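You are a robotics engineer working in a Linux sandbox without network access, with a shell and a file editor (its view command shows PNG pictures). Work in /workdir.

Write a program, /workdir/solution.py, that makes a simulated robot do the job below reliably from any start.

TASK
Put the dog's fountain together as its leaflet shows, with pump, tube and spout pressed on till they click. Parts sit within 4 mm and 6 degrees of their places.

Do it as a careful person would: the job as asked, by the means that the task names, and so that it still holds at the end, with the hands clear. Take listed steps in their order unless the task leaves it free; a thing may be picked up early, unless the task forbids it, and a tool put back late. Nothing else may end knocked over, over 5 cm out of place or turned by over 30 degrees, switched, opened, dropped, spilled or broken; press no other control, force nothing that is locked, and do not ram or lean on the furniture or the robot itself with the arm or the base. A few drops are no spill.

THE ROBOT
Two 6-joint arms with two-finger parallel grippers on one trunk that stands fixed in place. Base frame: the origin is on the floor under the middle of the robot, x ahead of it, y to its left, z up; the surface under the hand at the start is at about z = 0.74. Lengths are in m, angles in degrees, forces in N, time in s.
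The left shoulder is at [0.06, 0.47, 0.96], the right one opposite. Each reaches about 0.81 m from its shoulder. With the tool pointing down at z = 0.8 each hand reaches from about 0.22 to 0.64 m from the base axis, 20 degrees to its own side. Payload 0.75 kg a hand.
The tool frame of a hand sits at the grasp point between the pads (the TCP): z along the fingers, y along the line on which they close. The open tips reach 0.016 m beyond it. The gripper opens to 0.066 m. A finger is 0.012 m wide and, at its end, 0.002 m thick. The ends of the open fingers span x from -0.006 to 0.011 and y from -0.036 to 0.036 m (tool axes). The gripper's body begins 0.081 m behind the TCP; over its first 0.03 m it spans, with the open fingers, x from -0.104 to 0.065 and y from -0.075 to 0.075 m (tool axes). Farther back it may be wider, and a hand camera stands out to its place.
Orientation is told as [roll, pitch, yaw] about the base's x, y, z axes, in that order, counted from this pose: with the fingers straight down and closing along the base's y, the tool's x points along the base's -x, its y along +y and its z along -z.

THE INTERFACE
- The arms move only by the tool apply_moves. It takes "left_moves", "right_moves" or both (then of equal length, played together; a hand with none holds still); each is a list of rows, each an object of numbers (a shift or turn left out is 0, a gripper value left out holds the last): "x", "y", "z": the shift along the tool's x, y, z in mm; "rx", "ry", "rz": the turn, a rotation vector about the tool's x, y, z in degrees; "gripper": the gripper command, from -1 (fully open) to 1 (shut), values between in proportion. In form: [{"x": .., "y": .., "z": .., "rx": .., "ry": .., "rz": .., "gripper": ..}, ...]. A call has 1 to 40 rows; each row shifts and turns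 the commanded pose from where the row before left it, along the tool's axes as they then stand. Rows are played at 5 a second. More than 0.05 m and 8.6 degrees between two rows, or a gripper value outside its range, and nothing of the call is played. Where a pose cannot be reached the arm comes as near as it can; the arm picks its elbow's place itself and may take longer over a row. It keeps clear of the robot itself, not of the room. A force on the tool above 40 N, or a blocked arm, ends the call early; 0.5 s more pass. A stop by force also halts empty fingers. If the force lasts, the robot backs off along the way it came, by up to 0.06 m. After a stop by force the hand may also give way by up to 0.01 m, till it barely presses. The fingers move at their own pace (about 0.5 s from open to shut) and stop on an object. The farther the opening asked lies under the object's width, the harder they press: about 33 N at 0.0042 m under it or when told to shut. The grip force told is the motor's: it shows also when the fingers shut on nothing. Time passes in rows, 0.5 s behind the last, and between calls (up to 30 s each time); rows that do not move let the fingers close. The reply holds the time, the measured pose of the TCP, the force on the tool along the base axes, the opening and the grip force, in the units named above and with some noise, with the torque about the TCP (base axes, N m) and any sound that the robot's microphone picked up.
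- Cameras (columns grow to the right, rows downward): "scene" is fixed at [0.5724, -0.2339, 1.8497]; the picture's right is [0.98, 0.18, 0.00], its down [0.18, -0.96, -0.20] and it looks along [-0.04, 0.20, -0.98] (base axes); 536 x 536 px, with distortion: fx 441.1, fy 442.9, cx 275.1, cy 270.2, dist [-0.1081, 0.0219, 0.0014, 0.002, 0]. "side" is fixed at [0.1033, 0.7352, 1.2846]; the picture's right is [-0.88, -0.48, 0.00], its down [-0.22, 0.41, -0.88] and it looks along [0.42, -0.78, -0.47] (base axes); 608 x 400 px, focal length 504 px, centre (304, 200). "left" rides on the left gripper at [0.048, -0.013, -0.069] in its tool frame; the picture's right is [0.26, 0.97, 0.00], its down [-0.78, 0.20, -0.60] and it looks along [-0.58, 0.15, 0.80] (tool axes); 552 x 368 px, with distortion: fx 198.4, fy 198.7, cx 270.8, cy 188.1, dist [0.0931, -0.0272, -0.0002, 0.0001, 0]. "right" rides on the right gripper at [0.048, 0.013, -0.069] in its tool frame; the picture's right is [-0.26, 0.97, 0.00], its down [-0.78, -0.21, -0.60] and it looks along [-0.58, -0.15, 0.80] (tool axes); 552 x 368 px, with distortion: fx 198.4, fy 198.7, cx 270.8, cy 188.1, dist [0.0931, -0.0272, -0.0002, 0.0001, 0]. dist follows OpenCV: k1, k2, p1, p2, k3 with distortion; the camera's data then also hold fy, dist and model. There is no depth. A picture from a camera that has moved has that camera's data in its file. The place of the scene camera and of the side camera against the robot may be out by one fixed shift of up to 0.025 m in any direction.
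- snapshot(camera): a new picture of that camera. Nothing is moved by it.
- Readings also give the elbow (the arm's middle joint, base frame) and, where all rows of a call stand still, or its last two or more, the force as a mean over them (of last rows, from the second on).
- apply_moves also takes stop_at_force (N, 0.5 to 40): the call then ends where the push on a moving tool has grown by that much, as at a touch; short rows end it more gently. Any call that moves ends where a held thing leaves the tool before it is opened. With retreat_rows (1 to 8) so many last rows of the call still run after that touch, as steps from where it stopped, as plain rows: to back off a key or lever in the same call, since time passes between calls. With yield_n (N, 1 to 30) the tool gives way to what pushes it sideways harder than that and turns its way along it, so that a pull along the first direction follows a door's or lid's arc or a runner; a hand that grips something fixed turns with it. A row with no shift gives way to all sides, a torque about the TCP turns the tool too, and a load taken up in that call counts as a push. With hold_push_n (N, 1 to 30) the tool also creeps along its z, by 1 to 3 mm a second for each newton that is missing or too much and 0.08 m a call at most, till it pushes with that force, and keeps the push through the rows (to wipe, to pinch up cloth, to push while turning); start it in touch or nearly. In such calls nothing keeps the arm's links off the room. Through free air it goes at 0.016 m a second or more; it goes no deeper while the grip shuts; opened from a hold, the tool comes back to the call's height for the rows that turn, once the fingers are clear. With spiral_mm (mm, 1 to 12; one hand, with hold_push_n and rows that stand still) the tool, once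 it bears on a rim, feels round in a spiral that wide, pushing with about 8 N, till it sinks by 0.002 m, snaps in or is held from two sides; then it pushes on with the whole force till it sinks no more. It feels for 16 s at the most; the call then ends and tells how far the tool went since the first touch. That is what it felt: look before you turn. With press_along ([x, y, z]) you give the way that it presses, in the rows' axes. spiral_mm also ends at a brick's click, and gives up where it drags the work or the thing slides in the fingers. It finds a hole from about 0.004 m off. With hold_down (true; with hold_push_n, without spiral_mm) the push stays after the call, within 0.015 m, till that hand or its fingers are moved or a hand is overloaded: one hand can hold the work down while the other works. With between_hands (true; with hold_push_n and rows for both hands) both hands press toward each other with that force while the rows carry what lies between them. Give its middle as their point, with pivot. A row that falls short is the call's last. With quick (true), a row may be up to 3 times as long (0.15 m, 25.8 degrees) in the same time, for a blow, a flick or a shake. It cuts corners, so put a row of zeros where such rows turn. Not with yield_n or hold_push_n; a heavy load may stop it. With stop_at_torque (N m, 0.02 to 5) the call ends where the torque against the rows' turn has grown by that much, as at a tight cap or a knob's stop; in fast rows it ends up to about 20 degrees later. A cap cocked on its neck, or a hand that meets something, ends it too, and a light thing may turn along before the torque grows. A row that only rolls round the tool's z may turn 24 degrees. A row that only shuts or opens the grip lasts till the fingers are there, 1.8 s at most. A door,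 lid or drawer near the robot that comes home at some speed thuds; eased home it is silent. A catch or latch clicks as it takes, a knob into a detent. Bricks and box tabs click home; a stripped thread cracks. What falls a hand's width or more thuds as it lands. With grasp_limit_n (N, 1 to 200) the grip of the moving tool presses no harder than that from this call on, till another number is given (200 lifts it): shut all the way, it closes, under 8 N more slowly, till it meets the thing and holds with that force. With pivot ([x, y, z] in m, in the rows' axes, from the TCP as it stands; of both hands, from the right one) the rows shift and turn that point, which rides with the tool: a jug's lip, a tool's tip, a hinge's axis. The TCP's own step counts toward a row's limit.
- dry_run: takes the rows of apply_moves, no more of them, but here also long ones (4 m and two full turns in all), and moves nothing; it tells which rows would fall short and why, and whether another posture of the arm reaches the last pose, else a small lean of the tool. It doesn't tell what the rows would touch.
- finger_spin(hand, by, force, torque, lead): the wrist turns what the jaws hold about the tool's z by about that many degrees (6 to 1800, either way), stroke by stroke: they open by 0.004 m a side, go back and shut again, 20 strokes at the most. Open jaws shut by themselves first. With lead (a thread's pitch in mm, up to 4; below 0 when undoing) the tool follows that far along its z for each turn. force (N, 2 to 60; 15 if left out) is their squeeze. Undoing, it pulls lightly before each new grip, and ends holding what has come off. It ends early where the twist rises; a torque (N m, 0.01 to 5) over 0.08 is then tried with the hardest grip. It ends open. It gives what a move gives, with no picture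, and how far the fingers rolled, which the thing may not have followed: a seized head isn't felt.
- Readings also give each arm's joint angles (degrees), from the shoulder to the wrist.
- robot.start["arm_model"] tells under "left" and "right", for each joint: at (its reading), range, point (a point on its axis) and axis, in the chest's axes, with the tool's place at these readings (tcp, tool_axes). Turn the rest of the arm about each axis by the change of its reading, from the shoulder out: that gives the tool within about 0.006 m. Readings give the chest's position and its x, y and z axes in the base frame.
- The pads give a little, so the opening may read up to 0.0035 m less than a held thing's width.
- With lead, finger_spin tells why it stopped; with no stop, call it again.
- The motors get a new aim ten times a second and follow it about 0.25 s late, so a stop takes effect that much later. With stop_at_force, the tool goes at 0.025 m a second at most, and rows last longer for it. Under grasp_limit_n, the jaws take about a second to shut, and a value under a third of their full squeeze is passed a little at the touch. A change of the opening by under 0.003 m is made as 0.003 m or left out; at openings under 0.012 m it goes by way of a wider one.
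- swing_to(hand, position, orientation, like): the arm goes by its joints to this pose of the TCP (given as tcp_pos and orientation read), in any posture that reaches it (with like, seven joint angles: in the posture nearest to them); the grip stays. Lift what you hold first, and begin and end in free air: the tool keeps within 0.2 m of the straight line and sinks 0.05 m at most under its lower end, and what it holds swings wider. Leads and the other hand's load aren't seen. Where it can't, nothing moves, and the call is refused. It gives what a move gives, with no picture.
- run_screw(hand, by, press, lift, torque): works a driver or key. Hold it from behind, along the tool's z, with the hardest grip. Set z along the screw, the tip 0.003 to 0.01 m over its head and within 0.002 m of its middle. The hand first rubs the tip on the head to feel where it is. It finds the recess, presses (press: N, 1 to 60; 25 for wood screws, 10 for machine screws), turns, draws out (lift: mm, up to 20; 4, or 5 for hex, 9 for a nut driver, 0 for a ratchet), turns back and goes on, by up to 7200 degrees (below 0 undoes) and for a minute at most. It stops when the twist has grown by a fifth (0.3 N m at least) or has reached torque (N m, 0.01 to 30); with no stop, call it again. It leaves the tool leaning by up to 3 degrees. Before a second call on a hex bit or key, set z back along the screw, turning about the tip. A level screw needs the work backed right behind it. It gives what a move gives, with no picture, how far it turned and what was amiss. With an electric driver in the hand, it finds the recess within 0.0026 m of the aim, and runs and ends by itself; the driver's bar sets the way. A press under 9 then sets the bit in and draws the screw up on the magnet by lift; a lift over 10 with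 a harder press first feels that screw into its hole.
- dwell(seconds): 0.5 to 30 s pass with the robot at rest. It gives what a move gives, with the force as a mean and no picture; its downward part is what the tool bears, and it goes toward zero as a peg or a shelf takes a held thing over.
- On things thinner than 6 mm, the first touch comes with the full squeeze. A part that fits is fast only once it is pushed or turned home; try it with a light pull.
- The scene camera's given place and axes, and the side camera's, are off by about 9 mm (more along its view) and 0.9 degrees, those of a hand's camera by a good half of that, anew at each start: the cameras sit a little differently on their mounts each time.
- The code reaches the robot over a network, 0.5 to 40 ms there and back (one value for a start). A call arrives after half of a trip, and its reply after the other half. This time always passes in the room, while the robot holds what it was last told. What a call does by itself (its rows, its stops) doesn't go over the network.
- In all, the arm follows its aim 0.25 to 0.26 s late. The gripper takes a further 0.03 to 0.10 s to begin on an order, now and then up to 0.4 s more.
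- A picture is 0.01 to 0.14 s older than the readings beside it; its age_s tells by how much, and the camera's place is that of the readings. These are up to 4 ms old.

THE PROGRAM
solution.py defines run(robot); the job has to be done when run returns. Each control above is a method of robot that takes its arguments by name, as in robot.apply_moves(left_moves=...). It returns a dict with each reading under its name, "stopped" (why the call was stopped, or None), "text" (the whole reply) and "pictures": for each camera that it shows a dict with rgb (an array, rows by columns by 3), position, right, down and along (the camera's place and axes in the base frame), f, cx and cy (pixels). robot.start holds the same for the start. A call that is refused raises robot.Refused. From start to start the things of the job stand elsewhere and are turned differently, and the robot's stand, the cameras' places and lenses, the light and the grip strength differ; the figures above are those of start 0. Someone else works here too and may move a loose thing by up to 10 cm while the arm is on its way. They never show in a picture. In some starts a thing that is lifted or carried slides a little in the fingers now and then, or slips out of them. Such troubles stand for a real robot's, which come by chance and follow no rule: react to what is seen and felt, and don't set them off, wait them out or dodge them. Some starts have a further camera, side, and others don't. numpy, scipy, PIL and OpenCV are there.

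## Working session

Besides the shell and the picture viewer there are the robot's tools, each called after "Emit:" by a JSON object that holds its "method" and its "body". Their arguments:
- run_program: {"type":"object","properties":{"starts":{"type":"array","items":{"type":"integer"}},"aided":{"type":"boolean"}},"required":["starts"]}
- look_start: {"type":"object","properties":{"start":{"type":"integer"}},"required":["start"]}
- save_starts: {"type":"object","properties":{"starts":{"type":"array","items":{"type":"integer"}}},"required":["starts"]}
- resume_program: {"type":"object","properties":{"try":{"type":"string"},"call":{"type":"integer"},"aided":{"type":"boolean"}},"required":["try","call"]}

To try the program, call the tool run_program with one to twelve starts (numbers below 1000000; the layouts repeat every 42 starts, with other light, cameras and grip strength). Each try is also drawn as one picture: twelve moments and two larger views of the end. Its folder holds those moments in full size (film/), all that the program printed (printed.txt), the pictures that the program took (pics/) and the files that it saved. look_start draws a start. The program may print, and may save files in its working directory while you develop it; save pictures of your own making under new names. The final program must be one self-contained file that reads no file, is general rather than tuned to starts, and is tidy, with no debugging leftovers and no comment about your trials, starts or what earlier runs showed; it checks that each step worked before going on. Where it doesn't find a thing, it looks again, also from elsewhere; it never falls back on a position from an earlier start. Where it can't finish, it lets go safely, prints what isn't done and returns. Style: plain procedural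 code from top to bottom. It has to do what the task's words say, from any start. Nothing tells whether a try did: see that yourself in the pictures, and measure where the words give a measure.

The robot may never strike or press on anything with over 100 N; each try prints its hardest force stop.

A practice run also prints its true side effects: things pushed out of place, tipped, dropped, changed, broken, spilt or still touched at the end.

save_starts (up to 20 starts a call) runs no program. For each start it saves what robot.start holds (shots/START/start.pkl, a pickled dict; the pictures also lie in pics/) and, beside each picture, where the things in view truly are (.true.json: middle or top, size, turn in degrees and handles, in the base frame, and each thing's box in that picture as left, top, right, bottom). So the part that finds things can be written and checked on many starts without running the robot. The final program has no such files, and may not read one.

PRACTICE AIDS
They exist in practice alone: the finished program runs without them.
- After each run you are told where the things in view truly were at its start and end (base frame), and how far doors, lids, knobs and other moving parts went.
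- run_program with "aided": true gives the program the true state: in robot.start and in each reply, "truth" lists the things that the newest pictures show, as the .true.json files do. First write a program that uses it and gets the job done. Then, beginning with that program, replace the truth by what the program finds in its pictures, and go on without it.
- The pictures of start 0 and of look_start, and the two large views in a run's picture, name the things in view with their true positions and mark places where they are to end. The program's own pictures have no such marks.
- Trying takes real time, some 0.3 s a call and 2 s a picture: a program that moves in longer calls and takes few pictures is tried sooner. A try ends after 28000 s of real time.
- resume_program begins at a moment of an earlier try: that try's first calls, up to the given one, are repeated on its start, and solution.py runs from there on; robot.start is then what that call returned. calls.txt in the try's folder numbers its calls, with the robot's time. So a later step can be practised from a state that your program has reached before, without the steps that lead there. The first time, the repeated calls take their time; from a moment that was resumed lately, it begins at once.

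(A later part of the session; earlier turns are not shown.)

```bash
cd /workdir; sed -n 1,520p solution.py
```

```text
"""Puts the dog's fountain together: pump, foam ring, tube, tray, two filters, plate and spout.

The parts are found by fitting their shapes to pictures of the scene camera and the hands' cameras. The same
fits tell the errors of the arms. Each part is picked up, lined up over its seat and lowered or pressed home;
it counts as fitted once it has clicked or is seen to sit right. The basin is slid to where the arms reach it.

Lengths are in metres and angles in radians. A pose is a 4 x 4 matrix in the base frame.
"""
from itertools import chain, cycle
from types import SimpleNamespace

import cv2
import numpy as np
from scipy.linalg import block_diag

DEG = np.pi / 180
MM = 0.001
HANDS = ("left", "right")

# All that the program knows; run() fills it in.
world = SimpleNamespace()


class Trouble(Exception):
    """A step did not work out."""


# ---------------------------------------------------------------- geometry

def turn(vector):
    return cv2.Rodrigues(np.array(vector, float))[0]


def turn_vector(matrix):
    return cv2.Rodrigues(np.ascontiguousarray(matrix))[0].ravel()


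def about_x(angle):
    c, s = np.cos(angle), np.sin(angle)
    return np.array([[1, 0, 0], [0, c, -s], [0, s, c]])


def about_y(angle):
    c, s = np.cos(angle), np.sin(angle)
    return np.array([[c, 0, s], [0, 1, 0], [-s, 0, c]])


def about_z(angle):
    c, s = np.cos(angle), np.sin(angle)
    return np.array([[c, -s, 0], [s, c, 0], [0, 0, 1]])


def pose_of(position, axes=None):
    pose = np.eye(4)
    pose[:3, 3] = position
    if axes is not None:
        pose[:3, :3] = axes
    return pose


def inverse(pose):
    return pose_of(-pose[:3, :3].T @ pose[:3, 3], pose[:3, :3].T)


def apply(pose, points):
    return np.asarray(points) @ pose[:3, :3].T + pose[:3, 3]


def shifted(pose, shift):
    moved = pose.copy()
    moved[..., :3, 3] += shift
    return moved


def raised(pose, height):
    return shifted(pose, [0, 0, height])


def unit(vectors):
    return vectors / (np.linalg.norm(vectors, axis=-1, keepdims=True) + 1e-12)


def wrap(angle, period=2 * np.pi):
    return (angle + period / 2) % period - period / 2


def yaw_of(pose):
    return np.arctan2(pose[1, 0], pose[0, 0])


def tilt_of(pose):
    return np.arccos(np.clip(pose[2, 2], -1, 1))


def is_askew(pose):
    return tilt_of(pose) > 10 * DEG


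def pose_from(step):
    """The pose of a small step: three shifts and a rotation vector."""
    return pose_of(step[:3], turn(step[3:]))


def step_from(pose):
    return np.r_[pose[:3, 3], turn_vector(pose[:3, :3])]


def adjoint(pose):
    """Carries a small step from the frame that the pose describes into the frame that it is given in."""
    x, y, z = pose[:3, 3]
    matrix = np.zeros((6, 6))
    matrix[:3, :3] = matrix[3:, 3:] = pose[:3, :3]
    matrix[:3, 3:] = np.array([[0, -z, y], [z, 0, -x], [-y, x, 0]]) @ pose[:3, :3]
    return matrix


def squared(axes):
    """The rotation nearest to a matrix."""
    left, _, right = np.linalg.svd(axes)
    return left @ right


def between(first, second, share):
    swing = turn_vector(second[:3, :3] @ first[:3, :3].T)
    return pose_of(first[:3, 3] + share * (second[:3, 3] - first[:3, 3]), turn(share * swing) @ first[:3, :3])


def gap_between(first, second):
    """Distance and angle from one pose to another."""
    cosine = (np.sum(first[:3, :3] * second[:3, :3]) - 1) / 2
    return np.linalg.norm(first[:3, 3] - second[:3, 3]), np.arccos(np.clip(cosine, -1, 1))


# ---------------------------------------------------------------- the arms

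SHOULDER = {"left": np.array([0.06, 0.47, 0.96]), "right": np.array([0.06, -0.47, 0.96])}
UPPER_ARM, FOREARM, HAND_LENGTH = 0.3058, 0.300, 0.1997
REACH = 0.594                                        # from shoulder to wrist, with the elbow still bent
STIFFNESS = np.array([43, 265, 227, 10.4, 37, 10.4])  # of the joints, N m per radian
POINTING_DOWN = np.diag([-1.0, 1.0, -1.0])
OPEN = 0.066
TIP = 0.016                                          # the fingertips reach this far beyond the TCP
FINGERTIPS = np.array([2 * MM, 0, TIP])
PINCH = np.array([2, 0, 8]) * MM                     # the middle of the fingertips' faces, in the tool's frame


def links(hand, q):
    """The tool's pose at the joint angles q, with the axis of each joint and a point on it."""
    waist = about_z(q[0])
    fore = waist @ about_y(q[1] + q[2])
    rolled = fore @ about_z(q[3])
    axes = rolled @ about_y(q[4]) @ about_z(q[5])
    elbow = SHOULDER[hand] + UPPER_ARM * (waist @ about_y(q[1]))[:, 2]
    wrist = elbow + FOREARM * fore[:, 2]
    joint_axes = np.array([waist[:, 2], waist[:, 1], waist[:, 1], fore[:, 2], rolled[:, 1], axes[:, 2]])
    points = np.array([SHOULDER[hand], SHOULDER[hand], elbow, wrist, wrist, wrist])
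    return pose_of(wrist + HAND_LENGTH * axes[:, 2], axes), joint_axes, points


def wrist_at(hand, pose):
    """From the shoulder to the wrist; this and the next functions also take whole arrays of poses."""
    return pose[..., :3, 3] - HAND_LENGTH * pose[..., :3, 2] - SHOULDER[hand]


def solve_joints(hand, pose):
    x, y, z = np.moveaxis(wrist_at(hand, pose), -1, 0)
    elbow = np.arccos(np.clip((x * x + y * y + z * z - UPPER_ARM ** 2 - FOREARM ** 2) / (2 * UPPER_ARM * FOREARM), -1, 1))
    waist = np.arctan2(y, x)
    shoulder = np.arctan2(np.hypot(x, y), z) - np.arctan2(FOREARM * np.sin(elbow), UPPER_ARM + FOREARM * np.cos(elbow))
    x, y, z = np.moveaxis(pose[..., :3, :3], (-2, -1), (0, 1))
    x, y = x * np.cos(waist) + y * np.sin(waist), y * np.cos(waist) - x * np.sin(waist)
    x, z = x * np.cos(shoulder + elbow) - z * np.sin(shoulder + elbow), z * np.cos(shoulder + elbow) + x * np.sin(shoulder + elbow)
    return np.stack([waist, shoulder, elbow, np.arctan2(y[2], x[2]), np.arccos(np.clip(z[2], -1, 1)), np.arctan2(z[1], -z[0])], axis=-1)


def joints_for(hand, pose):
    """The joint readings at which the tool truly has this pose."""
    error = world.arms[hand].error
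    return solve_joints(hand, shifted(pose, -error[6:9])) - error[:6]


def stretch(hand, pose):
    """The distance from the shoulder to the wrist that a pose asks for, as the arm reads it."""
    error = world.arms[hand].error
    beyond = np.linalg.norm(wrist_at(hand, pose) - error[6:9], axis=-1) - UPPER_ARM - FOREARM
    elbow = joints_for(hand, pose)[..., 2]
    return np.sqrt(UPPER_ARM ** 2 + FOREARM ** 2 + 2 * UPPER_ARM * FOREARM * np.cos(elbow)) + np.maximum(beyond, 0)


def reachable(hand, pose, slack=0.0):
    _, shoulder, _, roll, pitch, spin = np.moveaxis(joints_for(hand, pose) / DEG, -1, 0)
    length = stretch(hand, pose)
    beyond = np.max([shoulder - 77.5, abs(roll) - 80, 14 - pitch, pitch - 120, abs(spin) - 160], axis=0)
    return (0.24 - slack < length) & (length < REACH + slack) & (beyond < 500 * slack)


def tool_pose(hand, q=None):
    """Where the tool truly is, given what has been learnt of the arm's errors."""
    arm = world.arms[hand]
    return shifted(links(hand, (arm.q if q is None else q) + arm.error[:6])[0], arm.error[6:9])


def jacobian(hand, q, point):
    """Shift and turn of a point that rides with the tool, per radian of each joint."""
    error = world.arms[hand].error
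    _, axes, points = links(hand, q + error[:6])
    return np.hstack([np.cross(axes, point - error[6:9] - points), axes]).T


def within_reach(hand, pose):
    """The pose, drawn toward the shoulder as far as needed."""
    inward = -unit(wrist_at(hand, pose) * [1, 1, 0])
    for _ in range(4):
        pose = shifted(pose, inward * max(0, stretch(hand, pose) - REACH))
    return pose


def bearing(hand, point):
    return np.arctan2(point[1] - SHOULDER[hand][1], point[0] - SHOULDER[hand][0])


def hand_axes(heading, lean=0.0):
    """Tool axes with the jaws closing level and across the heading, the fingers leaning along it."""
    return about_z(heading) @ about_y(-lean) @ POINTING_DOWN


def listen(reply):
    world.clicks += any(line.startswith("heard") and ("snap" in line or "click" in line) for line in reply["text"].splitlines())


def take_readings(reply):
    for hand, arm in world.arms.items():
        roll, pitch, yaw = np.array(reply[hand + "_orientation"]) * DEG
        axes = about_z(yaw) @ about_y(pitch) @ about_x(roll) @ POINTING_DOWN
        arm.q = solve_joints(hand, pose_of(reply[hand + "_tcp_pos"], axes))
        arm.angles = reply[hand + "_joint angles"]
        arm.width, arm.squeeze = reply[hand + "_gripper_width"], reply[hand + "_grip_force"]
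    listen(reply)


def leads(hand, q):
    """How far the command has to lead each joint when it turns backward (row 0) or forward (row 1)."""
    upper, fore = np.sin(q[1]), np.sin(q[1] + q[2])
    return world.arms[hand].trim + DEG * np.array([
        [-0.25, -0.25 - 1.55 * upper - 0.76 * fore, -1.15, -0.08, -0.1, -0.3],
        [0.2, 0.1 - 0.62 * upper - 0.1 * fore, -0.12, 0.08, 0.1, 0.3]])


def play(hand, commands, rest=0):
    """Send joint commands as rows of apply_moves."""
    arm = world.arms[hand]
    poses, width = [links(hand, arm.command)[0]], arm.width
    for command in commands:
        first, goal = poses[-1], links(hand, command)[0]
        distance, angle = gap_between(first, goal)
        count = int(max(distance / 0.048, angle / (8.3 * DEG))) + 1
        poses += [between(first, goal, (i + 1) / count) for i in range(count)]
    steps = [step_from(inverse(first) @ second) / np.repeat([MM, DEG], 3) for first, second in zip(poses, poses[1:])]
    rows = [dict(zip(("x", "y", "z", "rx", "ry", "rz"), step.tolist())) for step in steps] + [{}] * rest
    for first in range(0, len(rows), 40):
        reply = world.robot.apply_moves(**{hand + "_moves": rows[first:first + 40]})
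        take_readings(reply)
        if reply["stopped"]:
            arm.command, arm.adrift = arm.q.copy(), True
            if "left the tool" in reply["stopped"] and abs(arm.width - width) < 3 * MM:
                # The jaws have not shut, so the part may only have crept; the next picture will tell.
                return play(hand, commands[progress(hand, commands):], rest)
            if "measured" not in reply["stopped"]:
                anchor(hand)
            raise Trouble(f"the {hand} arm {reply['stopped']}")
        if "out of reach" in reply["text"]:
            # The rows after one that falls short are not played. Go back a little along the way.
            way, arm.command = [arm.command, *commands], arm.q.copy()
            anchor(hand, way[max(progress(hand, way) - 2, 0)])
            raise Trouble(f"the {hand} arm fell short of its goal")
    arm.command = np.array(commands[-1])
    if gap_between(poses[-1], links(hand, arm.q)[0])[0] > 0.1:
        arm.command = arm.q.copy()
        anchor(hand)
        raise Trouble(f"the {hand} arm did not follow its command")


def progress(hand, commands):
    """The number of the command to which the arm is nearest."""
    now = links(hand, world.arms[hand].q)[0]
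    return int(np.argmin([np.dot(gap_between(now, links(hand, command)[0]), [1, HAND_LENGTH]) for command in commands]))


def anchor(hand, command=None):
    """Swing to a command, or else to where the arm is, in free air. The arm's command, which a stop sets adrift,
    is then known exactly."""
    arm = world.arms[hand]
    if command is None:
        command = arm.q + leads(hand, arm.q).mean(0)
    pose = links(hand, command)[0]
    axes = pose[:3, :3] @ POINTING_DOWN
    angles = np.array([np.arctan2(axes[2, 1], axes[2, 2]), -np.arcsin(axes[2, 0]), yaw_of(axes)]) / DEG
    arm.adrift = False
    take_readings(world.robot.swing_to(hand=hand, position=pose[:3, 3].tolist(), orientation=angles.tolist(),
                                       like=list(arm.angles)))
    arm.command = command


def follow(hand, poses):
    """Go through poses, with each joint's command leading by its friction and sag."""
    arm = world.arms[hand]
    commands, last = [], arm.q
    for pose in poses:
        q = joints_for(hand, pose)
        if q[4] < min(7 * DEG, arm.q[4] - 2 * DEG):
            raise Trouble(f"the {hand} wrist would straighten and flip over")
        moving = np.abs(q - last) > 0.12 * DEG
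        arm.forward = np.where(moving, q > last, arm.forward)
        last = np.where(moving, q, last)
        lead = leads(hand, q)
        commands.append(q + np.where(arm.forward, lead[1], lead[0]))
    play(hand, commands)


def straight(first, second, step=0.03):
    distance, angle = gap_between(first, second)
    count = int(max(distance / step, angle / (6 * DEG))) + 1
    return [between(first, second, (i + 1) / count) for i in range(count)]


def glide(hand, goal, step=0.03):
    follow(hand, [within_reach(hand, pose) for pose in straight(tool_pose(hand), goal, step)])


def nudge(hand, goal, point, lift=True, free=True):
    """One fine correction of a point on the tool. The wrist has little friction and does the sideways
    part; the shoulder does the height; waist and elbow rest."""
    arm = world.arms[hand]
    now = tool_pose(hand)
    miss = apply(goal, point) - apply(now, point)
    twist = turn_vector(goal[:3, :3] @ now[:3, :3].T)[2]
    rates = jacobian(hand, arm.q, apply(now, point))
    used, rows = ([1, 3, 4, 5], [0, 1, 2, 5]) if lift else ([3, 4, 5], [0, 1, 5])
    wanted = arm.q.copy()
    wanted[used] += np.linalg.solve(rates[rows][:, used], np.r_[miss, 0, 0, twist][rows])
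    lead = leads(hand, arm.q)
    command = wanted + lead.mean(0)
    if lift:
        arm.forward[1] = wanted[1] > arm.q[1]
        command[1] = wanted[1] + lead[int(arm.forward[1]), 1]
    # The robot ignores very small changes of its aim; a short roll to and fro makes it take them.
    play(hand, [command + [0, 0, 0, 0, 0, 1.3 * DEG], command])
    if free:
        off = np.clip(wanted - arm.q, -0.6 * DEG, 0.6 * DEG)
        arm.trim += off * [0.5, 0, 0.5, 0.2, 0.2, 0.2]
        arm.trim[int(arm.forward[1]), 1] += 0.4 * off[1] * lift
        arm.trim = np.clip(arm.trim, -DEG, DEG)


def settle(hand, goal, point, across, height=1.5 * MM, twist=2 * DEG):
    """Correct until a point on the tool is where the goal has it. Returns False if something is in the way."""
    arm, far = world.arms[hand], 0
    for count in range(12):
        now = tool_pose(hand)
        miss = apply(goal, point) - apply(now, point)
        off = joints_for(hand, goal) - arm.q
        far = far + 1 if np.linalg.norm(miss) > 0.012 else 0
        if far > 4:
            return False
        if count < 3 and max(abs(off[0]) / 0.4, abs(off[2]) / 0.8) > DEG:
            follow(hand, [goal])
            off = np.clip(joints_for(hand, goal) - arm.q, -DEG, DEG)
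            arm.trim[arm.forward[:3].astype(int), [0, 1, 2]] += 0.5 * off[:3]
        elif np.hypot(miss[0], miss[1]) > across or abs(miss[2]) > height or abs(yaw_of(goal @ inverse(now))) > twist:
            nudge(hand, goal, point, lift=abs(miss[2]) > 0.7 * height)
        else:
            break
    return True


def height_over(hand, goal, point):
    return (apply(tool_pose(hand), point) - apply(goal, point))[2]


def sink(hand, goal, point, floor):
    """Go down over the goal in short steps, to the height `floor` above it or till something bears the hand.
    Returns the height at which it came to rest."""
    stalls = 0
    while (before := height_over(hand, goal, point)) > floor + 1.5 * MM and stalls < (3 if before > 2 * MM else 1):
        step = min(before - floor, 7 * MM) if stalls == 0 else (3 + 3.5 * stalls) * MM
        nudge(hand, raised(goal, before - step), point, free=False)
        stalls = 0 if before - height_over(hand, goal, point) > min(step / 3, 1.5 * MM) else stalls + 1
    return before


def bear_down(hand, q, point, force):
    """Push straight down through a point on the tool, with the joints holding these angles."""
    lead = leads(hand, q)
    command = q + lead.mean(0) - force * jacobian(hand, world.arms[hand].q, apply(tool_pose(hand), point))[2] / STIFFNESS
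    command[1] += (lead[1, 1] - lead[0, 1]) / 2
    play(hand, [command], rest=1)


def relax(hand):
    """Take the load off what the hand touches."""
    bear_down(hand, world.arms[hand].q, PINCH, 0)


def set_jaws(hand, width, **limit):
    arm = world.arms[hand]
    q, command, row = arm.q, arm.command, {"gripper": float(np.clip(1 - 2 * width / OPEN, -1, 1))}
    reply = world.robot.apply_moves(**{hand + "_moves": [row]}, **limit)
    take_readings(reply)
    if reply["stopped"]:
        arm.command, arm.adrift = q, True
        play(hand, [command])


# ---------------------------------------------------------------- the shapes of the parts

CELL, RIM = 0.25 * MM, 45 * MM                       # grid and margin of the distance tables
ANY, DARK, BLUE, INDIGO = np.array([[0, 0, 0], [1, 0, 0], [0, 1, 0], [0, 0.8, 0.7]])


def lathe(profile, core=(0, 0), at=(0, 0)):
    """A profile swept round a rectangle, or round a point if the core is left out; all in mm.

    The profile lists radius and height, outward along the foot and back along the top. Letters mark the
    corners that show in pictures: o as the outline, in the part's own tone; s as an outline in any tone;
    w as the edge of a darker wall; h as the edge of a darker middle. A single corner is a mere marking.
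    """
    corners = [item.split() for item in profile.split(",")]
    radius, height = np.array([corner[:2] for corner in corners], float).T * MM
    core = np.array(core) * MM
    count = int(np.clip(radius.max() / (2.5 * MM), 2, 9))
    bases, angles = [], []
    for quarter, signs in enumerate(([1, 1], [-1, 1], [-1, -1], [1, -1])):
        first, last = core * signs, core * [-signs[1], signs[0]]
        length = int(min(np.linalg.norm(last - first) / (6.5 * MM), 24))
        bases += [first] * count + [first + (last - first) * (i + 0.5) / length for i in range(length)]
        angles += [quarter + (i + 0.5) / count for i in range(count)] + [quarter + 1] * length
    angles = np.array(angles) * np.pi / 2
    body = SimpleNamespace(radius=radius, height=height, core=core, at=np.array(at) * MM, table=None,
                           marks=["".join(corner[2:]) for corner in corners],
                           bases=np.c_[np.array(bases) + np.array(at) * MM, 0 * angles],
                           outward=np.c_[np.cos(angles), np.sin(angles), 0 * angles])
    if len(corners) > 1:
        solid = np.zeros((int((height.max() + 2 * RIM) / CELL), int((radius.max() + 2 * RIM) / CELL)), np.uint8)
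        polygon = (np.c_[np.where(radius > 0, radius, -RIM), height] + RIM) / CELL
        cv2.fillPoly(solid, [np.round(polygon).astype(np.int32)], 1)
        body.table = CELL * (cv2.distanceTransform(1 - solid, cv2.DIST_L2, 5) - cv2.distanceTransform(solid, cv2.DIST_L2, 5))
    return body


def shape(tone, *bodies):
    """A part, with its origin in the middle of its foot."""
    main = bodies[0]
    outline = main.bases + main.radius.max() * main.outward
    return SimpleNamespace(tone=tone, bodies=bodies, core=main.core, radius=main.radius.max(), round=not main.core.any(),
                           hull=np.concatenate([outline, outline + [0, 0, main.height.max()]]),
                           flesh=main.bases + main.radius.mean() * main.outward + [0, 0, main.height.mean()],
                           half=main.core + main.radius.max(), height=max(body.height.max() for body in bodies))


SHAPES = {
    "basin": shape(BLUE, lathe("0 0, 13 0.5, 16.3 3, 16.6 73.3 ow, 15.7 74.6 o, 13.6 75, 12.6 74 w, 12.6 6, 0 6", (88.3, 58.3)),
                   lathe("20.4 6 w, 24.6 6 w, 24.3 10 w, 21.5 9.3 w"),
                   lathe("0 38, 1 38, 1 46, 0 46", (6, 40), (94, 0)), lathe("0 38, 1 38, 1 46, 0 46", (6, 40), (-94, 0))),
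    "pump": shape(DARK, lathe("0 0, 19.9 0.6 o, 19.9 27.8 o, 18.1 29.7 o, 5.3 30 sw, 5.2 39 s, 4.3 39.7 s, 0 40")),
    "ring": shape(INDIGO, lathe("20.8 1.5 o, 22 0, 26.5 0 o, 28.8 1.7 o, 28.8 19.8 o, 26.5 22 o, 22 22, 20.8 20.4 ow")),
    "tube": shape(ANY, lathe("5.7 0 h, 8 0 o, 8 76 ow, 5.7 75.6 h")),
    "tray": shape(ANY, lathe("0 0, 11 0, 10.9 17.9 ow, 8.5 17.8 w, 8.5 4.4, 0 4.4", (87, 57)),
                  lathe("9.4 4.4, 15 4.7 w, 14.6 23.9 w, 9.4 23.9 h"),
                  *[lathe("27.5 4.4, 30 4.4, 29.9 7.6 w, 27.8 7 w", at=(x, 0)) for x in (-56, 56)],
                  *[lathe("1.5 4.8 h", (0, 14.5), (x + 7 * i, 0)) for x in (-56, 56) for i in range(-2, 3)]),
    "filter": shape(DARK, lathe("0 0, 25.9 0.5 o, 26 14.1 o, 0 14.4"), lathe("21.9 15.2 h")),
    "plate": shape(ANY, lathe("0 0, 9 0, 9 7, 16.2 6.9 o, 16.5 9.9 o, 0 10", (89.6, 59.6)),
                   lathe("10 10, 15.9 10.1 sw, 15.7 24.6 sw, 9.8 24.5 h"),
                   *[lathe("2.5 10 h", at=(x, 18 * i)) for x in (-85, 85) for i in range(-2, 3)]),
    "cap": shape(BLUE, lathe("8.3 0, 12.6 0 o, 12.6 10.3 o, 20.6 10.3 o, 20.9 20 o, 19.3 21.8 o, 12 25.3 o, 4 26.6 o, "
                             "0 26.6, 0 10, 8.3 10"),
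                 lathe("3.4 26.7 h")),
    "board": shape(-BLUE, lathe("0 -10, 1 -10 o, 1 0 o, 0 0", (164, 429))),
    "corners": shape(ANY, lathe("0 0, 6 0, 6 1, 0 1", (101, 71)),      # of the basin, given a wider berth
                     *[lathe("0 0, 6 0, 6 75, 0 75", at=(x, y)) for x in (-101, 101) for y in (-71, 71)]),
    "peg": shape(ANY, lathe("0 0, 5.5 0, 5.5 8, 0 8")),
}
SHAPES["ring"].flesh[:, 2] = 0.018                   # round the pump, only its top shows its colour


def distance_to(kind, points):
    """From points in a part's own frame to its surface; below zero inside."""
    nearest = np.full(points.shape[:-1], RIM)
    for body in SHAPES[kind].bodies:
        if body.table is not None:
            radius = np.hypot(np.maximum(np.abs(points[..., 0] - body.at[0]) - body.core[0], 0),
                              np.maximum(np.abs(points[..., 1] - body.at[1]) - body.core[1], 0))
            rows = np.clip((points[..., 2] + RIM) / CELL + 0.5, 0, body.table.shape[0] - 1).astype(int)
            columns = np.minimum((radius + RIM) / CELL + 0.5, body.table.shape[1] - 1).astype(int)
            nearest = np.minimum(nearest, body.table[rows, columns])
    return nearest


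def middle_of(kind, pose):
    return apply(pose, [0, 0, SHAPES[kind].height / 2])


def lying(kind, point, tilt, heading):
    """The pose of a round part that leans toward a heading, with its middle over a point on the floor."""
    form, axes = SHAPES[kind], about_z(heading) @ about_y(tilt)
    lowest = min(np.min(body.height * np.cos(tilt) - body.radius * np.sin(tilt)) for body in form.bodies)
    return pose_of(point - np.r_[axes[:2, 2] * form.height / 2, lowest], axes)


def beyond_footprint(kind, pose, points):
    """How far points lie outside of an upright part, seen from above."""
    form = SHAPES[kind]
    over = np.abs((points[..., :2] - pose[:2, 3]) @ about_z(yaw_of(pose))[:2, :2]) - form.core
    return np.linalg.norm(np.maximum(over, 0), axis=-1) + np.minimum(over.max(-1), 0) - form.radius


def blocked(kind, points, eye, margin):
    """Which of the points a part hides from the eye, all in its own frame."""
    form = SHAPES[kind]
    rays = eye - points + 1e-9
```

```bash
cd /workdir; sed -n 520,960p solution.py
```

```text
    rays = eye - points + 1e-9
    bounds = (np.array([np.r_[-form.half, 0] - margin, np.r_[form.half, form.height] + margin])[:, None] - points) / rays
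    first, last = np.maximum(bounds.min(0).max(1), 0), np.minimum(bounds.max(0).min(1), 1)
    hidden = first < last
    if hidden.any():
        count = int(((last - first) * np.linalg.norm(rays, axis=1))[hidden].max() / (1.6 * MM)) + 2
        shares = np.linspace(first[hidden], last[hidden], count)[..., None]
        hidden[hidden] = distance_to(kind, points[hidden] + shares * rays[hidden]).min(0) < margin
    return hidden


def edge_samples(points, tangents, sides, tone):
    """Rows of: a point, the edge's direction there, the side away from the tone, the tone."""
    return np.stack(np.broadcast_arrays(points, tangents, sides, tone), axis=1)


def edges_of(kind, eye):
    """Samples of the edges that a part shows to an eye, in its own frame."""
    form, up, samples = SHAPES[kind], np.array([0, 0, 1.0]), []
    for body in form.bodies:
        points = body.bases + body.radius[:, None, None] * body.outward + body.height[:, None, None] * up
        tangents = np.cross(up, body.outward)
        slopes = unit(np.c_[np.roll(body.height, -1) - body.height, body.radius - np.roll(body.radius, -1)])
        normals = slopes[:, :1, None] * body.outward + slopes[:, 1:, None] * up
        facing = np.sum(normals * unit(eye - points), axis=2)
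        for i, marks in enumerate(body.marks):
            wall = i if abs(slopes[i, 0]) > abs(slopes[i - 1, 0]) else i - 1
            tone = form.tone if "o" in marks else ANY
            if "o" in marks or "s" in marks:
                samples.append(edge_samples(points[i], tangents, normals[i] + normals[i - 1], tone)[facing[i] * facing[i - 1] < 0])
            if "w" in marks:
                away = points[i] - points[(i + 1) % len(points) if wall == i else wall]
                samples.append(edge_samples(points[i], tangents, unit(away), DARK)[facing[wall] > 0.25])
            if "h" in marks and (slopes[i, 1] + slopes[i - 1, 1] < 0) == (eye[2] < body.height[i]):
                samples.append(edge_samples(points[i], tangents, body.outward, DARK))
            if ("o" in marks or "s" in marks) and body.marks[(i + 1) % len(points)] and slopes[i, 0] > 0.1:
                # Where a side wall turns away from the eye.
                for j in np.flatnonzero(facing[i] * np.roll(facing[i], 1) < 0):
                    share = facing[i, j] / (facing[i, j] - facing[i, j - 1])
                    outward = unit(body.outward[j] * (1 - share) + body.outward[j - 1] * share)
                    first, last = body.bases[j] + body.radius[i:i + 2, None] * outward + body.height[i:i + 2, None] * up
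                    count = int(np.linalg.norm(last - first) / (3.5 * MM)) + 1
                    line = first + (last - first) * (np.arange(count)[:, None] + 0.5) / count
                    samples.append(edge_samples(line, unit(last - first), slopes[i, 0] * outward + slopes[i, 1] * up, tone))
    samples = np.concatenate(samples)
    return samples[~blocked(kind, samples[:, 0], eye, -0.6 * MM)]


# Cross sections of a finger in mm: z, x from and to, y from and to (counted from the face of its tip).
FINGER = np.array([(16, -3.3, 7.8, 0, 2), (-13, -11, 11, 1.9, 17), (-38, -18, 21, 3.5, 27.5), (-50, -22, 27, 4, 28),
                   (-62, -23, 26, 4.5, 27), (-76, -23, 22, 5, 26)]) * MM


def finger_corners(width):
    """By finger, cross section and corner, in the tool's frame."""
    z, x0, x1, y0, y1 = FINGER.T
    corners = np.array([[x0, y0, z], [x1, y0, z], [x1, y1, z], [x0, y1, z]]).transpose(2, 0, 1) + [0, width / 2, 0]
    return np.array([corners, corners * [1, -1, 1]])


def finger_edges(width):
    """Samples of the fingers' outline as their own camera sees it."""
    samples = []
    for corners, sign in zip(finger_corners(width), (1, -1)):
        for first, last, side, count in ((corners[0, 2], corners[1, 2], (1, sign, 0), 14), (corners[0, 0], corners[0, 1], (0, -sign, 0), 8),
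                                         (corners[0, 0], corners[2, 0], (0, -sign, 0), 14)):
            line = first + (last - first) * np.linspace(0.1, 0.9, count)[:, None]
            samples.append(edge_samples(line, unit(last - first), np.array(side, float), DARK))
    return np.concatenate(samples)


# ---------------------------------------------------------------- fitting shapes to pictures

SCATTER = np.random.default_rng(0).normal(size=(4000, 6)).clip(-3, 3) * 1.2


def project(view, points):
    """Pixels of points in the camera's frame."""
    k1, k2, p1, p2, k3 = view.distortion
    depth = np.maximum(points[..., 2], 1e-3)
    x, y = points[..., 0] / depth, points[..., 1] / depth
    r2 = np.minimum(x * x + y * y, 3.0)
    scale = 1 + r2 * (k1 + r2 * (k2 + r2 * k3))
    return np.stack([x * scale + 2 * p1 * x * y + p2 * (r2 + 2 * x * x),
                     y * scale + 2 * p2 * x * y + p1 * (r2 + 2 * y * y)], axis=-1) * view.focal + view.centre


def pixel_indices(view, pixels):
    rows, columns = view.covered.shape
    return (np.clip(pixels[..., 1] + 0.5, 0, rows - 1).astype(int), np.clip(pixels[..., 0] + 0.5, 0, columns - 1).astype(int))


def given_pose(shot):
    """Where the robot takes a picture's camera to be."""
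    return pose_of(shot["position"], squared(np.array([shot["right"], shot["down"], shot["along"]]).T))


def view_from(camera, shot):
    """A picture made ready for fitting: how dark, how blue and how red it is at each pixel."""
    rgb = cv2.GaussianBlur(shot["rgb"].astype(np.float32), (0, 0), 0.6)
    grey = rgb.mean(2)
    level = cv2.GaussianBlur(grey, (0, 0), 3) + 70
    tones = np.dstack([-grey, (rgb[..., 2] - rgb[..., :2].mean(2)) * 1.3, (rgb[..., 0] - rgb[..., 1]) * 0.7])
    tones[..., 1:] *= (level / (grey + 70))[..., None]
    view = SimpleNamespace(camera=camera, rgb=rgb, tones=tones, level=level, given=given_pose(shot),
                           focal=np.array([shot["f"], shot.get("fy", shot["f"])]),
                           centre=np.array([shot["cx"], shot["cy"]]), distortion=shot.get("dist", np.zeros(5)),
                           grain=np.median(np.abs(tones[:, 2:] - tones[:, :-2]), axis=(0, 1)),
                           white=np.percentile(rgb[::3, ::3], 92, axis=(0, 1)), slopes={}, q=None)
    if camera in HANDS:
        view.q, view.width = world.arms[camera].q.copy(), world.arms[camera].width
    cover(view, 3)
    return view


def cover(view, margin):
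    """Mark the picture's border and the pixels that the hand's own fingers take up."""
    covered = np.zeros(view.level.shape, np.uint8)
    if view.camera in HANDS and margin:
        for corners in apply(inverse(mount(view.camera)), finger_corners(view.width)):
            for first, last in zip(corners[:-2], corners[1:]):
                pixels = project(view, np.linspace(first, last, 4).reshape(-1, 3)).clip(-3000, 3000)
                cv2.fillConvexPoly(covered, cv2.convexHull(np.round(pixels).astype(np.int32)), 1)
        covered = cv2.dilate(covered, np.ones((2 * margin + 1, 2 * margin + 1), np.uint8))
    view.covered = np.pad(covered[3:-3, 3:-3], 3, constant_values=1) > 0


def trace(view, edges, pose):
    """Pixels and normals of edge samples, and how far each moves along its normal for a step of the pose."""
    points = apply(pose, edges[:, 0])
    pixels = project(view, points)
    rates = (project(view, points[:, None] + 1e-5 * pose[:3, :3].T) - pixels[:, None]) / 1e-5
    along, side = np.einsum("nki,nij->knj", edges[:, 1:3], rates)
    normals = unit(along[:, ::-1] * [1, -1])
    normals *= np.where(np.sum(normals * side, axis=1) < 0, -1, 1)[:, None]
    shifts = np.einsum("nij,nj->ni", rates, normals)
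    return pixels, normals, np.hstack([shifts, np.cross(edges[:, 0], shifts)])


def strength(changes, tones):
    """How much a change of the tones across an edge looks as it should."""
    return np.where(tones.any(-1), -np.sum(changes * tones, axis=-1), np.linalg.norm(changes, axis=-1))


def nearest_edges(view, pixels, normals, tones, reach):
    """Offset along each normal to the best edge within reach, and how clear that edge is (0 to 1)."""
    offsets = np.arange(-reach - 1.5, reach + 1.6, 0.5)
    lines = pixels[:, None] + offsets[:, None] * normals[:, None]
    sideways = 1.3 * normals[:, None, ::-1] * [1, -1]
    values = sum(cv2.remap(view.tones, (lines + side * sideways).astype(np.float32), None, cv2.INTER_LINEAR,
                           borderMode=cv2.BORDER_REPLICATE) for side in (-1, 0, 1)) / 3
    power, offsets = strength(values[:, 4:] - values[:, :-4], tones[:, None]), offsets[2:-2]
    peaks = np.zeros(power.shape, bool)
    peaks[:, 1:-1] = (power[:, 1:-1] >= power[:, 2:]) & (power[:, 1:-1] > power[:, :-2])
    best = np.clip(np.argmax(peaks * power * np.exp(-(offsets / reach) ** 2), axis=1), 1, len(offsets) - 2)
    each = np.arange(len(best))
    before, top, after = power[each, best - 1], power[each, best], power[each, best + 1]
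    offset = offsets[best] + 0.25 * np.clip((before - after) / np.minimum(before - 2 * top + after, -1e-6), -1, 1)
    faint = 1.5 * strength(-view.grain * np.where(tones.any(1)[:, None], tones, 1), tones)
    faint = faint + 0.015 * view.level[pixel_indices(view, pixels)]
    free = ~view.covered[pixel_indices(view, pixels + offset[:, None] * normals)]
    return offset, peaks[each, best] * free * np.clip(top / faint - 0.8, 0, 1)


def search(view, edges, pose, spread, keep):
    """Try many steps of a pose, scattered by their covariance. Returns the best few and their coarseness in pixels."""
    edges = edges[::len(edges) // 130 + 1]
    _, normals, rates = trace(view, edges, pose)
    wander = np.sqrt(np.mean(np.sum(rates @ spread * rates, axis=1)))
    blur = 1 if wander < 9 else 2 if wander < 18 else 4
    if blur not in view.slopes:
        smooth = cv2.GaussianBlur(view.tones, (0, 0), blur)
        view.slopes[blur] = np.stack(np.gradient(smooth, axis=(1, 0)), axis=-1) * (blur / view.level * ~view.covered)[..., None, None]
    steps = SCATTER[:int(np.clip(60 * (wander / blur) ** 2, 60, len(SCATTER)))] @ np.linalg.cholesky(spread).T
    steps[0] = 0
    points = edges[:, 0] + steps[:, None, :3] + np.cross(steps[:, None, 3:], edges[:, 0])
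    slopes = view.slopes[blur][pixel_indices(view, project(view, apply(pose, points)))]
    across = strength(np.einsum("cntk,nk->cnt", slopes, normals), edges[:, 3])
    along = np.abs(strength(np.einsum("cntk,nk->cnt", slopes, normals[:, ::-1] * [1, -1]), edges[:, 3]))
    scores = np.mean((np.maximum(across, 0) - 0.5 * along) / (np.abs(across) + along + 0.025), axis=1)
    found = []
    for _ in range(keep):
        best = np.argmax(scores)
        found.append((scores[best], pose @ pose_from(steps[best])))
        scores[np.mean(np.abs((steps - steps[best]) @ rates.T), axis=1) < 1.5 * blur] = -1
    return [item for item in found if item[0] > max(0, 0.6 * found[0][0])], blur


def refine(view, edges, pose, guess, spread, blur):
    """Draw a pose onto the edges in the picture. Returns it with the share and the number of the samples
    that match, their extent in pixels, and the information that the edges hold about it."""
    prior = np.linalg.inv(spread)
    leeway = max(1, 0.7 * MM * view.focal[0] / np.linalg.norm(pose[:3, 3]))   # what the shape's own errors make in pixels
    for reach in [reach * leeway for reach in (10, 7, 5, 3.5, 2.5, 2, 2) if reach <= 2 + 2 * blur]:
        pixels, normals, rates = trace(view, edges, pose)
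        offsets, clear = nearest_edges(view, pixels, normals, edges[:, 3], reach)
        drift, step = step_from(inverse(guess) @ pose), np.zeros(6)
        for scale in (0.6, 0.4, 0.3, 0.3):
            weights = clear / (1 + ((offsets - rates @ step) / (scale * reach)) ** 2) ** 2
            weights /= leeway ** 2
            information = rates.T * weights @ rates
            step = np.linalg.solve(information + prior, rates.T @ (weights * offsets) - prior @ drift)
        pose = pose @ pose_from(step)
    hits = clear * np.exp(-((offsets - rates @ step) / leeway) ** 2)
    shown = np.sum(~view.covered[pixel_indices(view, pixels)])
    return SimpleNamespace(pose=pose, share=hits.sum() / (shown + 4), matched=hits.sum(), information=information,
                           extent=4 * len(np.unique(pixels[hits > 0.5] // 4, axis=0)))


def match(view, edges_at, guesses, spread):
    """The best fit near any of the guessed poses in the camera's frame, or None if too little would show."""
    starts, fits = [], []
    for guess in guesses:
        edges = edges_at(guess)
        if np.sum(~view.covered[pixel_indices(view, project(view, apply(guess, edges[:, 0])))]) >= 12:
            found, blur = search(view, edges, guess, spread, 3)
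            starts += [(score, pose, guess, edges, blur) for score, pose in found]
            if len(guesses) == 1:
                starts.append((np.inf, guess, guess, edges, min(blur, 2)))
    for _, pose, guess, edges, blur in sorted(starts, key=lambda start: -start[0])[:3 + (len(guesses) == 1)]:
        fit = refine(view, edges, pose, guess, 4 * spread, blur)
        if gap_between(fit.pose, guess)[0] > 4 * MM and len(edges := edges_at(fit.pose)) >= 12:
            fit = refine(view, edges, fit.pose, guess, 4 * spread, 1)
        fits.append(fit)
    return max(fits, key=lambda fit: fit.share * fit.matched ** 0.3, default=None)


# ---------------------------------------------------------------- what is where
#
# A stay is a thing at rest in one place: in the room, on the basin or in a hand. A sighting is its pose
# in one picture. All sightings together give the stays' poses and the errors of arms and cameras.

BOARD_TOP = 0.750
ARM_DOUBT = np.r_[np.array([1.2, 0.6, 0.6, 3, 3, 3]) * DEG,   # joints
                  np.array([7, 7, 3]) * MM,                   # shoulder's place
                  [4.5 * MM] * 3, [0.4 * DEG] * 3]            # camera on its mount
SCENE_DOUBT = np.r_[[18 * MM] * 3, [1.0 * DEG] * 3]
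FIRST_DOUBT = np.r_[ARM_DOUBT, ARM_DOUBT, SCENE_DOUBT]
CAMERA_COLUMNS = {"left": np.arange(15), "right": np.arange(15, 30), "scene": np.arange(30, 36)}


def doubt(across, height, tilt, yaw):
    """Standard deviations of a pose, from mm and degrees."""
    return np.array([across * MM, across * MM, height * MM, tilt * DEG, tilt * DEG, yaw * DEG])


def mount(hand):
    """The hand's camera in the tool's frame."""
    return world.arms[hand].mount @ pose_from(world.arms[hand].error[9:])


def camera_pose(view):
    if view.camera in HANDS:
        return tool_pose(view.camera, view.q) @ mount(view.camera)
    return view.given @ pose_from(world.scene_error)


def kind_of(name):
    return name.split()[-1]


def spread_of(kind, pose, deviation):
    """The covariance of a loose thing's pose, from deviations along its own axes, or level ones if it is askew."""
    frame = adjoint(inverse(pose) @ pose_of(middle_of(kind, pose))) if is_askew(pose) else np.eye(6)
    return frame * deviation ** 2 @ frame.T


def new_stay(name, pose, deviation, base=None):
    """From now on the thing is taken to be here; the pose is given in the frame of its base.

    In a hand the deviations are those of the point between the fingertips: across the jaws, along them and upward."""
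    spread = spread_of(kind_of(name), pose, deviation)
    if base in HANDS:
        up = unit(tool_pose(base)[2, :3] * [1, 0, 1])
        frame = adjoint(inverse(pose) @ pose_of(PINCH, np.array([np.cross([0, 1, 0], up), [0, 1, 0], up]).T))
        spread = frame * deviation ** 2 @ frame.T
    stay = SimpleNamespace(name=name, kind=kind_of(name), pose=pose, guess=pose, base=base, seen=False,
                           weight=np.linalg.inv(spread), columns=len(world.spread) + np.arange(6))
    world.stays.append(stay)
    world.parts[name] = stay
    world.spread = block_diag(world.spread, spread)
    return stay


def place_of(name):
    stay = world.parts[name]
    if stay.base is None:
        return stay.pose
    return (tool_pose(stay.base) if stay.base in HANDS else place_of(stay.base)) @ stay.pose


def corners_of(name):
    return apply(place_of(name), SHAPES[kind_of(name)].hull)


def predict(view, stay, carrier):
    """A stay's pose in a camera's frame, and its rates of change with the unknowns in the given columns."""
    hand, columns = view.camera, [CAMERA_COLUMNS[view.camera]]
    if hand in HANDS and (stay is None or stay.base == hand):
        pose = inverse(mount(hand)) @ (np.eye(4) if stay is None else stay.pose)
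        rates = [np.zeros((6, 9)), -adjoint(inverse(pose))]
    else:
        place = stay.pose if carrier is None else carrier.pose @ stay.pose
        pose, rates = inverse(camera_pose(view)) @ place, []
        if hand in HANDS:
            moves = np.hstack([jacobian(hand, view.q, np.zeros(3)), np.eye(6, 3)])
            rates.append(-adjoint(inverse(place)) @ moves)
        rates.append(-adjoint(inverse(pose)))
    if stay is not None:
        rates.append(np.eye(6))
        columns.append(stay.columns)
    if carrier is not None:
        rates.append(adjoint(inverse(stay.pose)))
        columns.append(carrier.columns)
    return pose, np.hstack(rates), np.concatenate(columns)


def carrier_of(stay):
    return world.parts.get(stay.base)


def record(view, stay, fit):
    """Keep a sighting, trusted no further than the shapes and the arm's model deserve."""
    size = SHAPES[stay.kind].half.min() if stay else 0.03
    ray = inverse(fit.pose)[:3, 3]
    noise = np.diag(np.r_[[0.3 * MM if view.camera in HANDS else 1.5 * MM] * 3, [0.1 * DEG + 0.3 * MM / size] * 3] ** 2)
    noise[:3, :3] += np.outer(ray, ray) * ((0.3 * MM + 0.2 * np.linalg.norm(ray) / view.focal[0]) / size) ** 2
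    information = np.linalg.solve(np.eye(6) + fit.information @ noise, fit.information)
    world.sightings.append(SimpleNamespace(view=SimpleNamespace(camera=view.camera, q=view.q, given=view.given), stay=stay,
                                           carrier=stay and carrier_of(stay), pose=fit.pose, information=information))


def solve(rounds=3):
    """Least squares over all sightings; one that disagrees with the rest counts for less."""
    for _ in range(rounds):
        errors = [world.arms[hand].error for hand in HANDS] + [world.scene_error]
        normal = block_diag(np.diag(FIRST_DOUBT ** -2), *[stay.weight for stay in world.stays])
        pull = -normal @ np.concatenate(errors + [step_from(inverse(stay.guess) @ stay.pose) for stay in world.stays])
        for sighting in world.sightings:
            pose, rates, columns = predict(sighting.view, sighting.stay, sighting.carrier)
            miss = step_from(inverse(pose) @ sighting.pose)
            fresh = not hasattr(sighting, "trust")
            sighting.trust = 1 if fresh else 1 / (1 + miss @ sighting.information @ miss / 20)
            weighted = sighting.trust * rates.T @ sighting.information
            normal[np.ix_(columns, columns)] += weighted @ rates
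            pull[columns] += weighted @ miss
        step = np.linalg.solve(normal, pull)
        for error, columns in zip(errors, CAMERA_COLUMNS.values()):
            error += step[columns]
        for stay in world.stays:
            stay.pose = stay.pose @ pose_from(step[stay.columns])
    world.spread = np.linalg.inv(normal)


def shown_edges(view, name, pose):
    """The edges of a thing at this pose in the camera's frame that no other thing hides."""
    eye = inverse(pose)[:3, 3]
    edges = edges_of(kind_of(name), eye)
    if name == "ring" and name in world.parts and (stay := world.parts[name]).base in HANDS:
        # Nipped by the jaws, the ring is an oval.
        across = stay.pose[1, :3]
        edges[:, 0] -= np.outer(edges[:, 0] @ across, across) * max(0, 1 - world.arms[stay.base].width / 0.0568)
    edges = edges[apply(pose, edges[:, 0])[:, 2] > 0.015]
    for other, stay in world.parts.items():
        if other not in (name, "board", "peg"):
            frame = inverse(place_of(other)) @ (place_of(name) if {name, other} <= {"basin", *world.done} else camera_pose(view) @ pose)
            edges = edges[~blocked(stay.kind, apply(frame, edges[:, 0]), apply(frame, eye), 0.5 * MM)]
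    return edges


def sight(view, name, slack=doubt(0.7, 0.7, 0.4, 0.4)):
    """Look for a thing near where it should be; returns the fit if it is there."""
    stay = world.parts[name]
    guess, rates, columns = predict(view, stay, carrier_of(stay))
    spread = rates @ world.spread[np.ix_(columns, columns)] @ rates.T
    if SHAPES[stay.kind].round:
        spread[5] = spread[:, 5] = 0
    fit = match(view, lambda pose: shown_edges(view, name, pose), [guess], spread + np.diag(slack ** 2))
    if fit:
        miss = step_from(inverse(guess) @ fit.pose)
        spread += np.diag(doubt(0.7, 1, 1, 0.5) ** 2)
        fit.surprise = miss @ np.linalg.solve(np.eye(6) + fit.information @ spread, fit.information) @ miss
    return fit if fit and fit.share > 0.45 else None


def sight_fingers(view):
    """The fingers show where the camera sits on the hand."""
    guess, rates, columns = predict(view, None, None)
    spread = rates @ world.spread[np.ix_(columns, columns)] @ rates.T + np.diag(doubt(0.3, 0.3, 0.2, 0.2) ** 2)
    cover(view, 0)
    fit = match(view, lambda pose: finger_edges(view.width), [guess], spread)
    if fit and fit.share > 0.5:
        record(view, None, fit)
        solve()
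    view.slopes.clear()
    cover(view, 3)


def start_knowledge(start):
    world.arms = {hand: SimpleNamespace(error=np.zeros(15), trim=np.zeros((2, 6)), forward=np.ones(6, bool), adrift=True)
                  for hand in HANDS}
    world.scene_error, world.overview, world.clicks, world.done = np.zeros(6), None, 0, []
    world.spins = cycle((0, 110, -110, 55, -55))
    world.parts, world.stays, world.sightings = {}, [], []
    world.refuted, world.shunned, world.losses, world.fumbles = [], [], [], []
    world.spread = np.diag(FIRST_DOUBT ** 2)
    take_readings(start)
    for hand, arm in world.arms.items():
        arm.command, arm.mount = arm.q, inverse(tool_pose(hand)) @ given_pose(start["pictures"][hand])


# ---------------------------------------------------------------- finding things

PARTS = ("basin", "tray", "plate", "ring", "cap", "first filter", "second filter", "pump", "tube")
GROUND = np.stack(np.meshgrid(np.arange(0.17, 0.72, 0.002), np.arange(-0.76, 0.66, 0.002), indexing="ij"), axis=-1)
# What stands out from above: its tone, its radius and its height.
SPOTS = {"basin": [(BLUE, 0.03, 0.07)], "tray": [(DARK, 0.009, 0.02)], "plate": [(DARK, 0.009, 0.02)],
         "filter": [(DARK, 0.026, 0.012)], "pump": [(DARK, 0.02, 0.02)], "ring": [(BLUE, 0.03, 0.015)],
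         "cap": [(BLUE, 0.02, 0.018)], "tube": [(DARK, 0.005, 0.075), (BLUE, 0.01, 0.05)]}
# The least and the most brightness and blueness of each part, against the white in the picture.
COLOURS = {"basin": (0.15, 1.1, -0.03, 0.6), "tray": (0.4, 2, -0.2, 0.2), "plate": (0.3, 2, -0.2, 0.2),
           "filter": (0.05, 0.42, -0.15, 0.2), "pump": (0.1, 0.6, -0.15, 0.2), "ring": (0.15, 0.8, 0.2, 0.9),
           "cap": (0.3, 1.1, 0.25, 0.9), "tube": (0.38, 2, -0.22, 0.15), "lying tube": (0.38, 2, -0.1, 0.15),
           "board": (0, 9, -1, 1)}
# The tilts, in degrees, at which a round part may come to lie on a floor, or against something.
FALLEN = {"tube": (90,), "pump": (90, 145), "cap": (53, 90, 180), "ring": (90,), "filter": (90,)}
PROPPED = {"tube": (55,), "pump": (), "cap": (), "ring": (20, 50), "filter": (15, 50)}
FLOORS = {"board": 0, "basin": 0.006, "tray": 0.0044, "plate": 0.01}


def lost_at(name):
    """The places where a part was lost, the latest first."""
    return [place for lost, place in world.losses if lost == name]


def top_view(view, height):
    """The tones as seen from straight above at this height, and where the picture has any."""
    points = apply(inverse(camera_pose(view)), np.dstack([GROUND, np.zeros(GROUND.shape[:2]) + height]))
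    pixels = project(view, points)
    shown = ~view.covered[pixel_indices(view, pixels)] & (np.linalg.norm(points[..., :2], axis=-1) < 1.5 * points[..., 2])
    shown &= np.linalg.norm(points, axis=-1) < (0.38 if view.camera in HANDS else np.inf)
```

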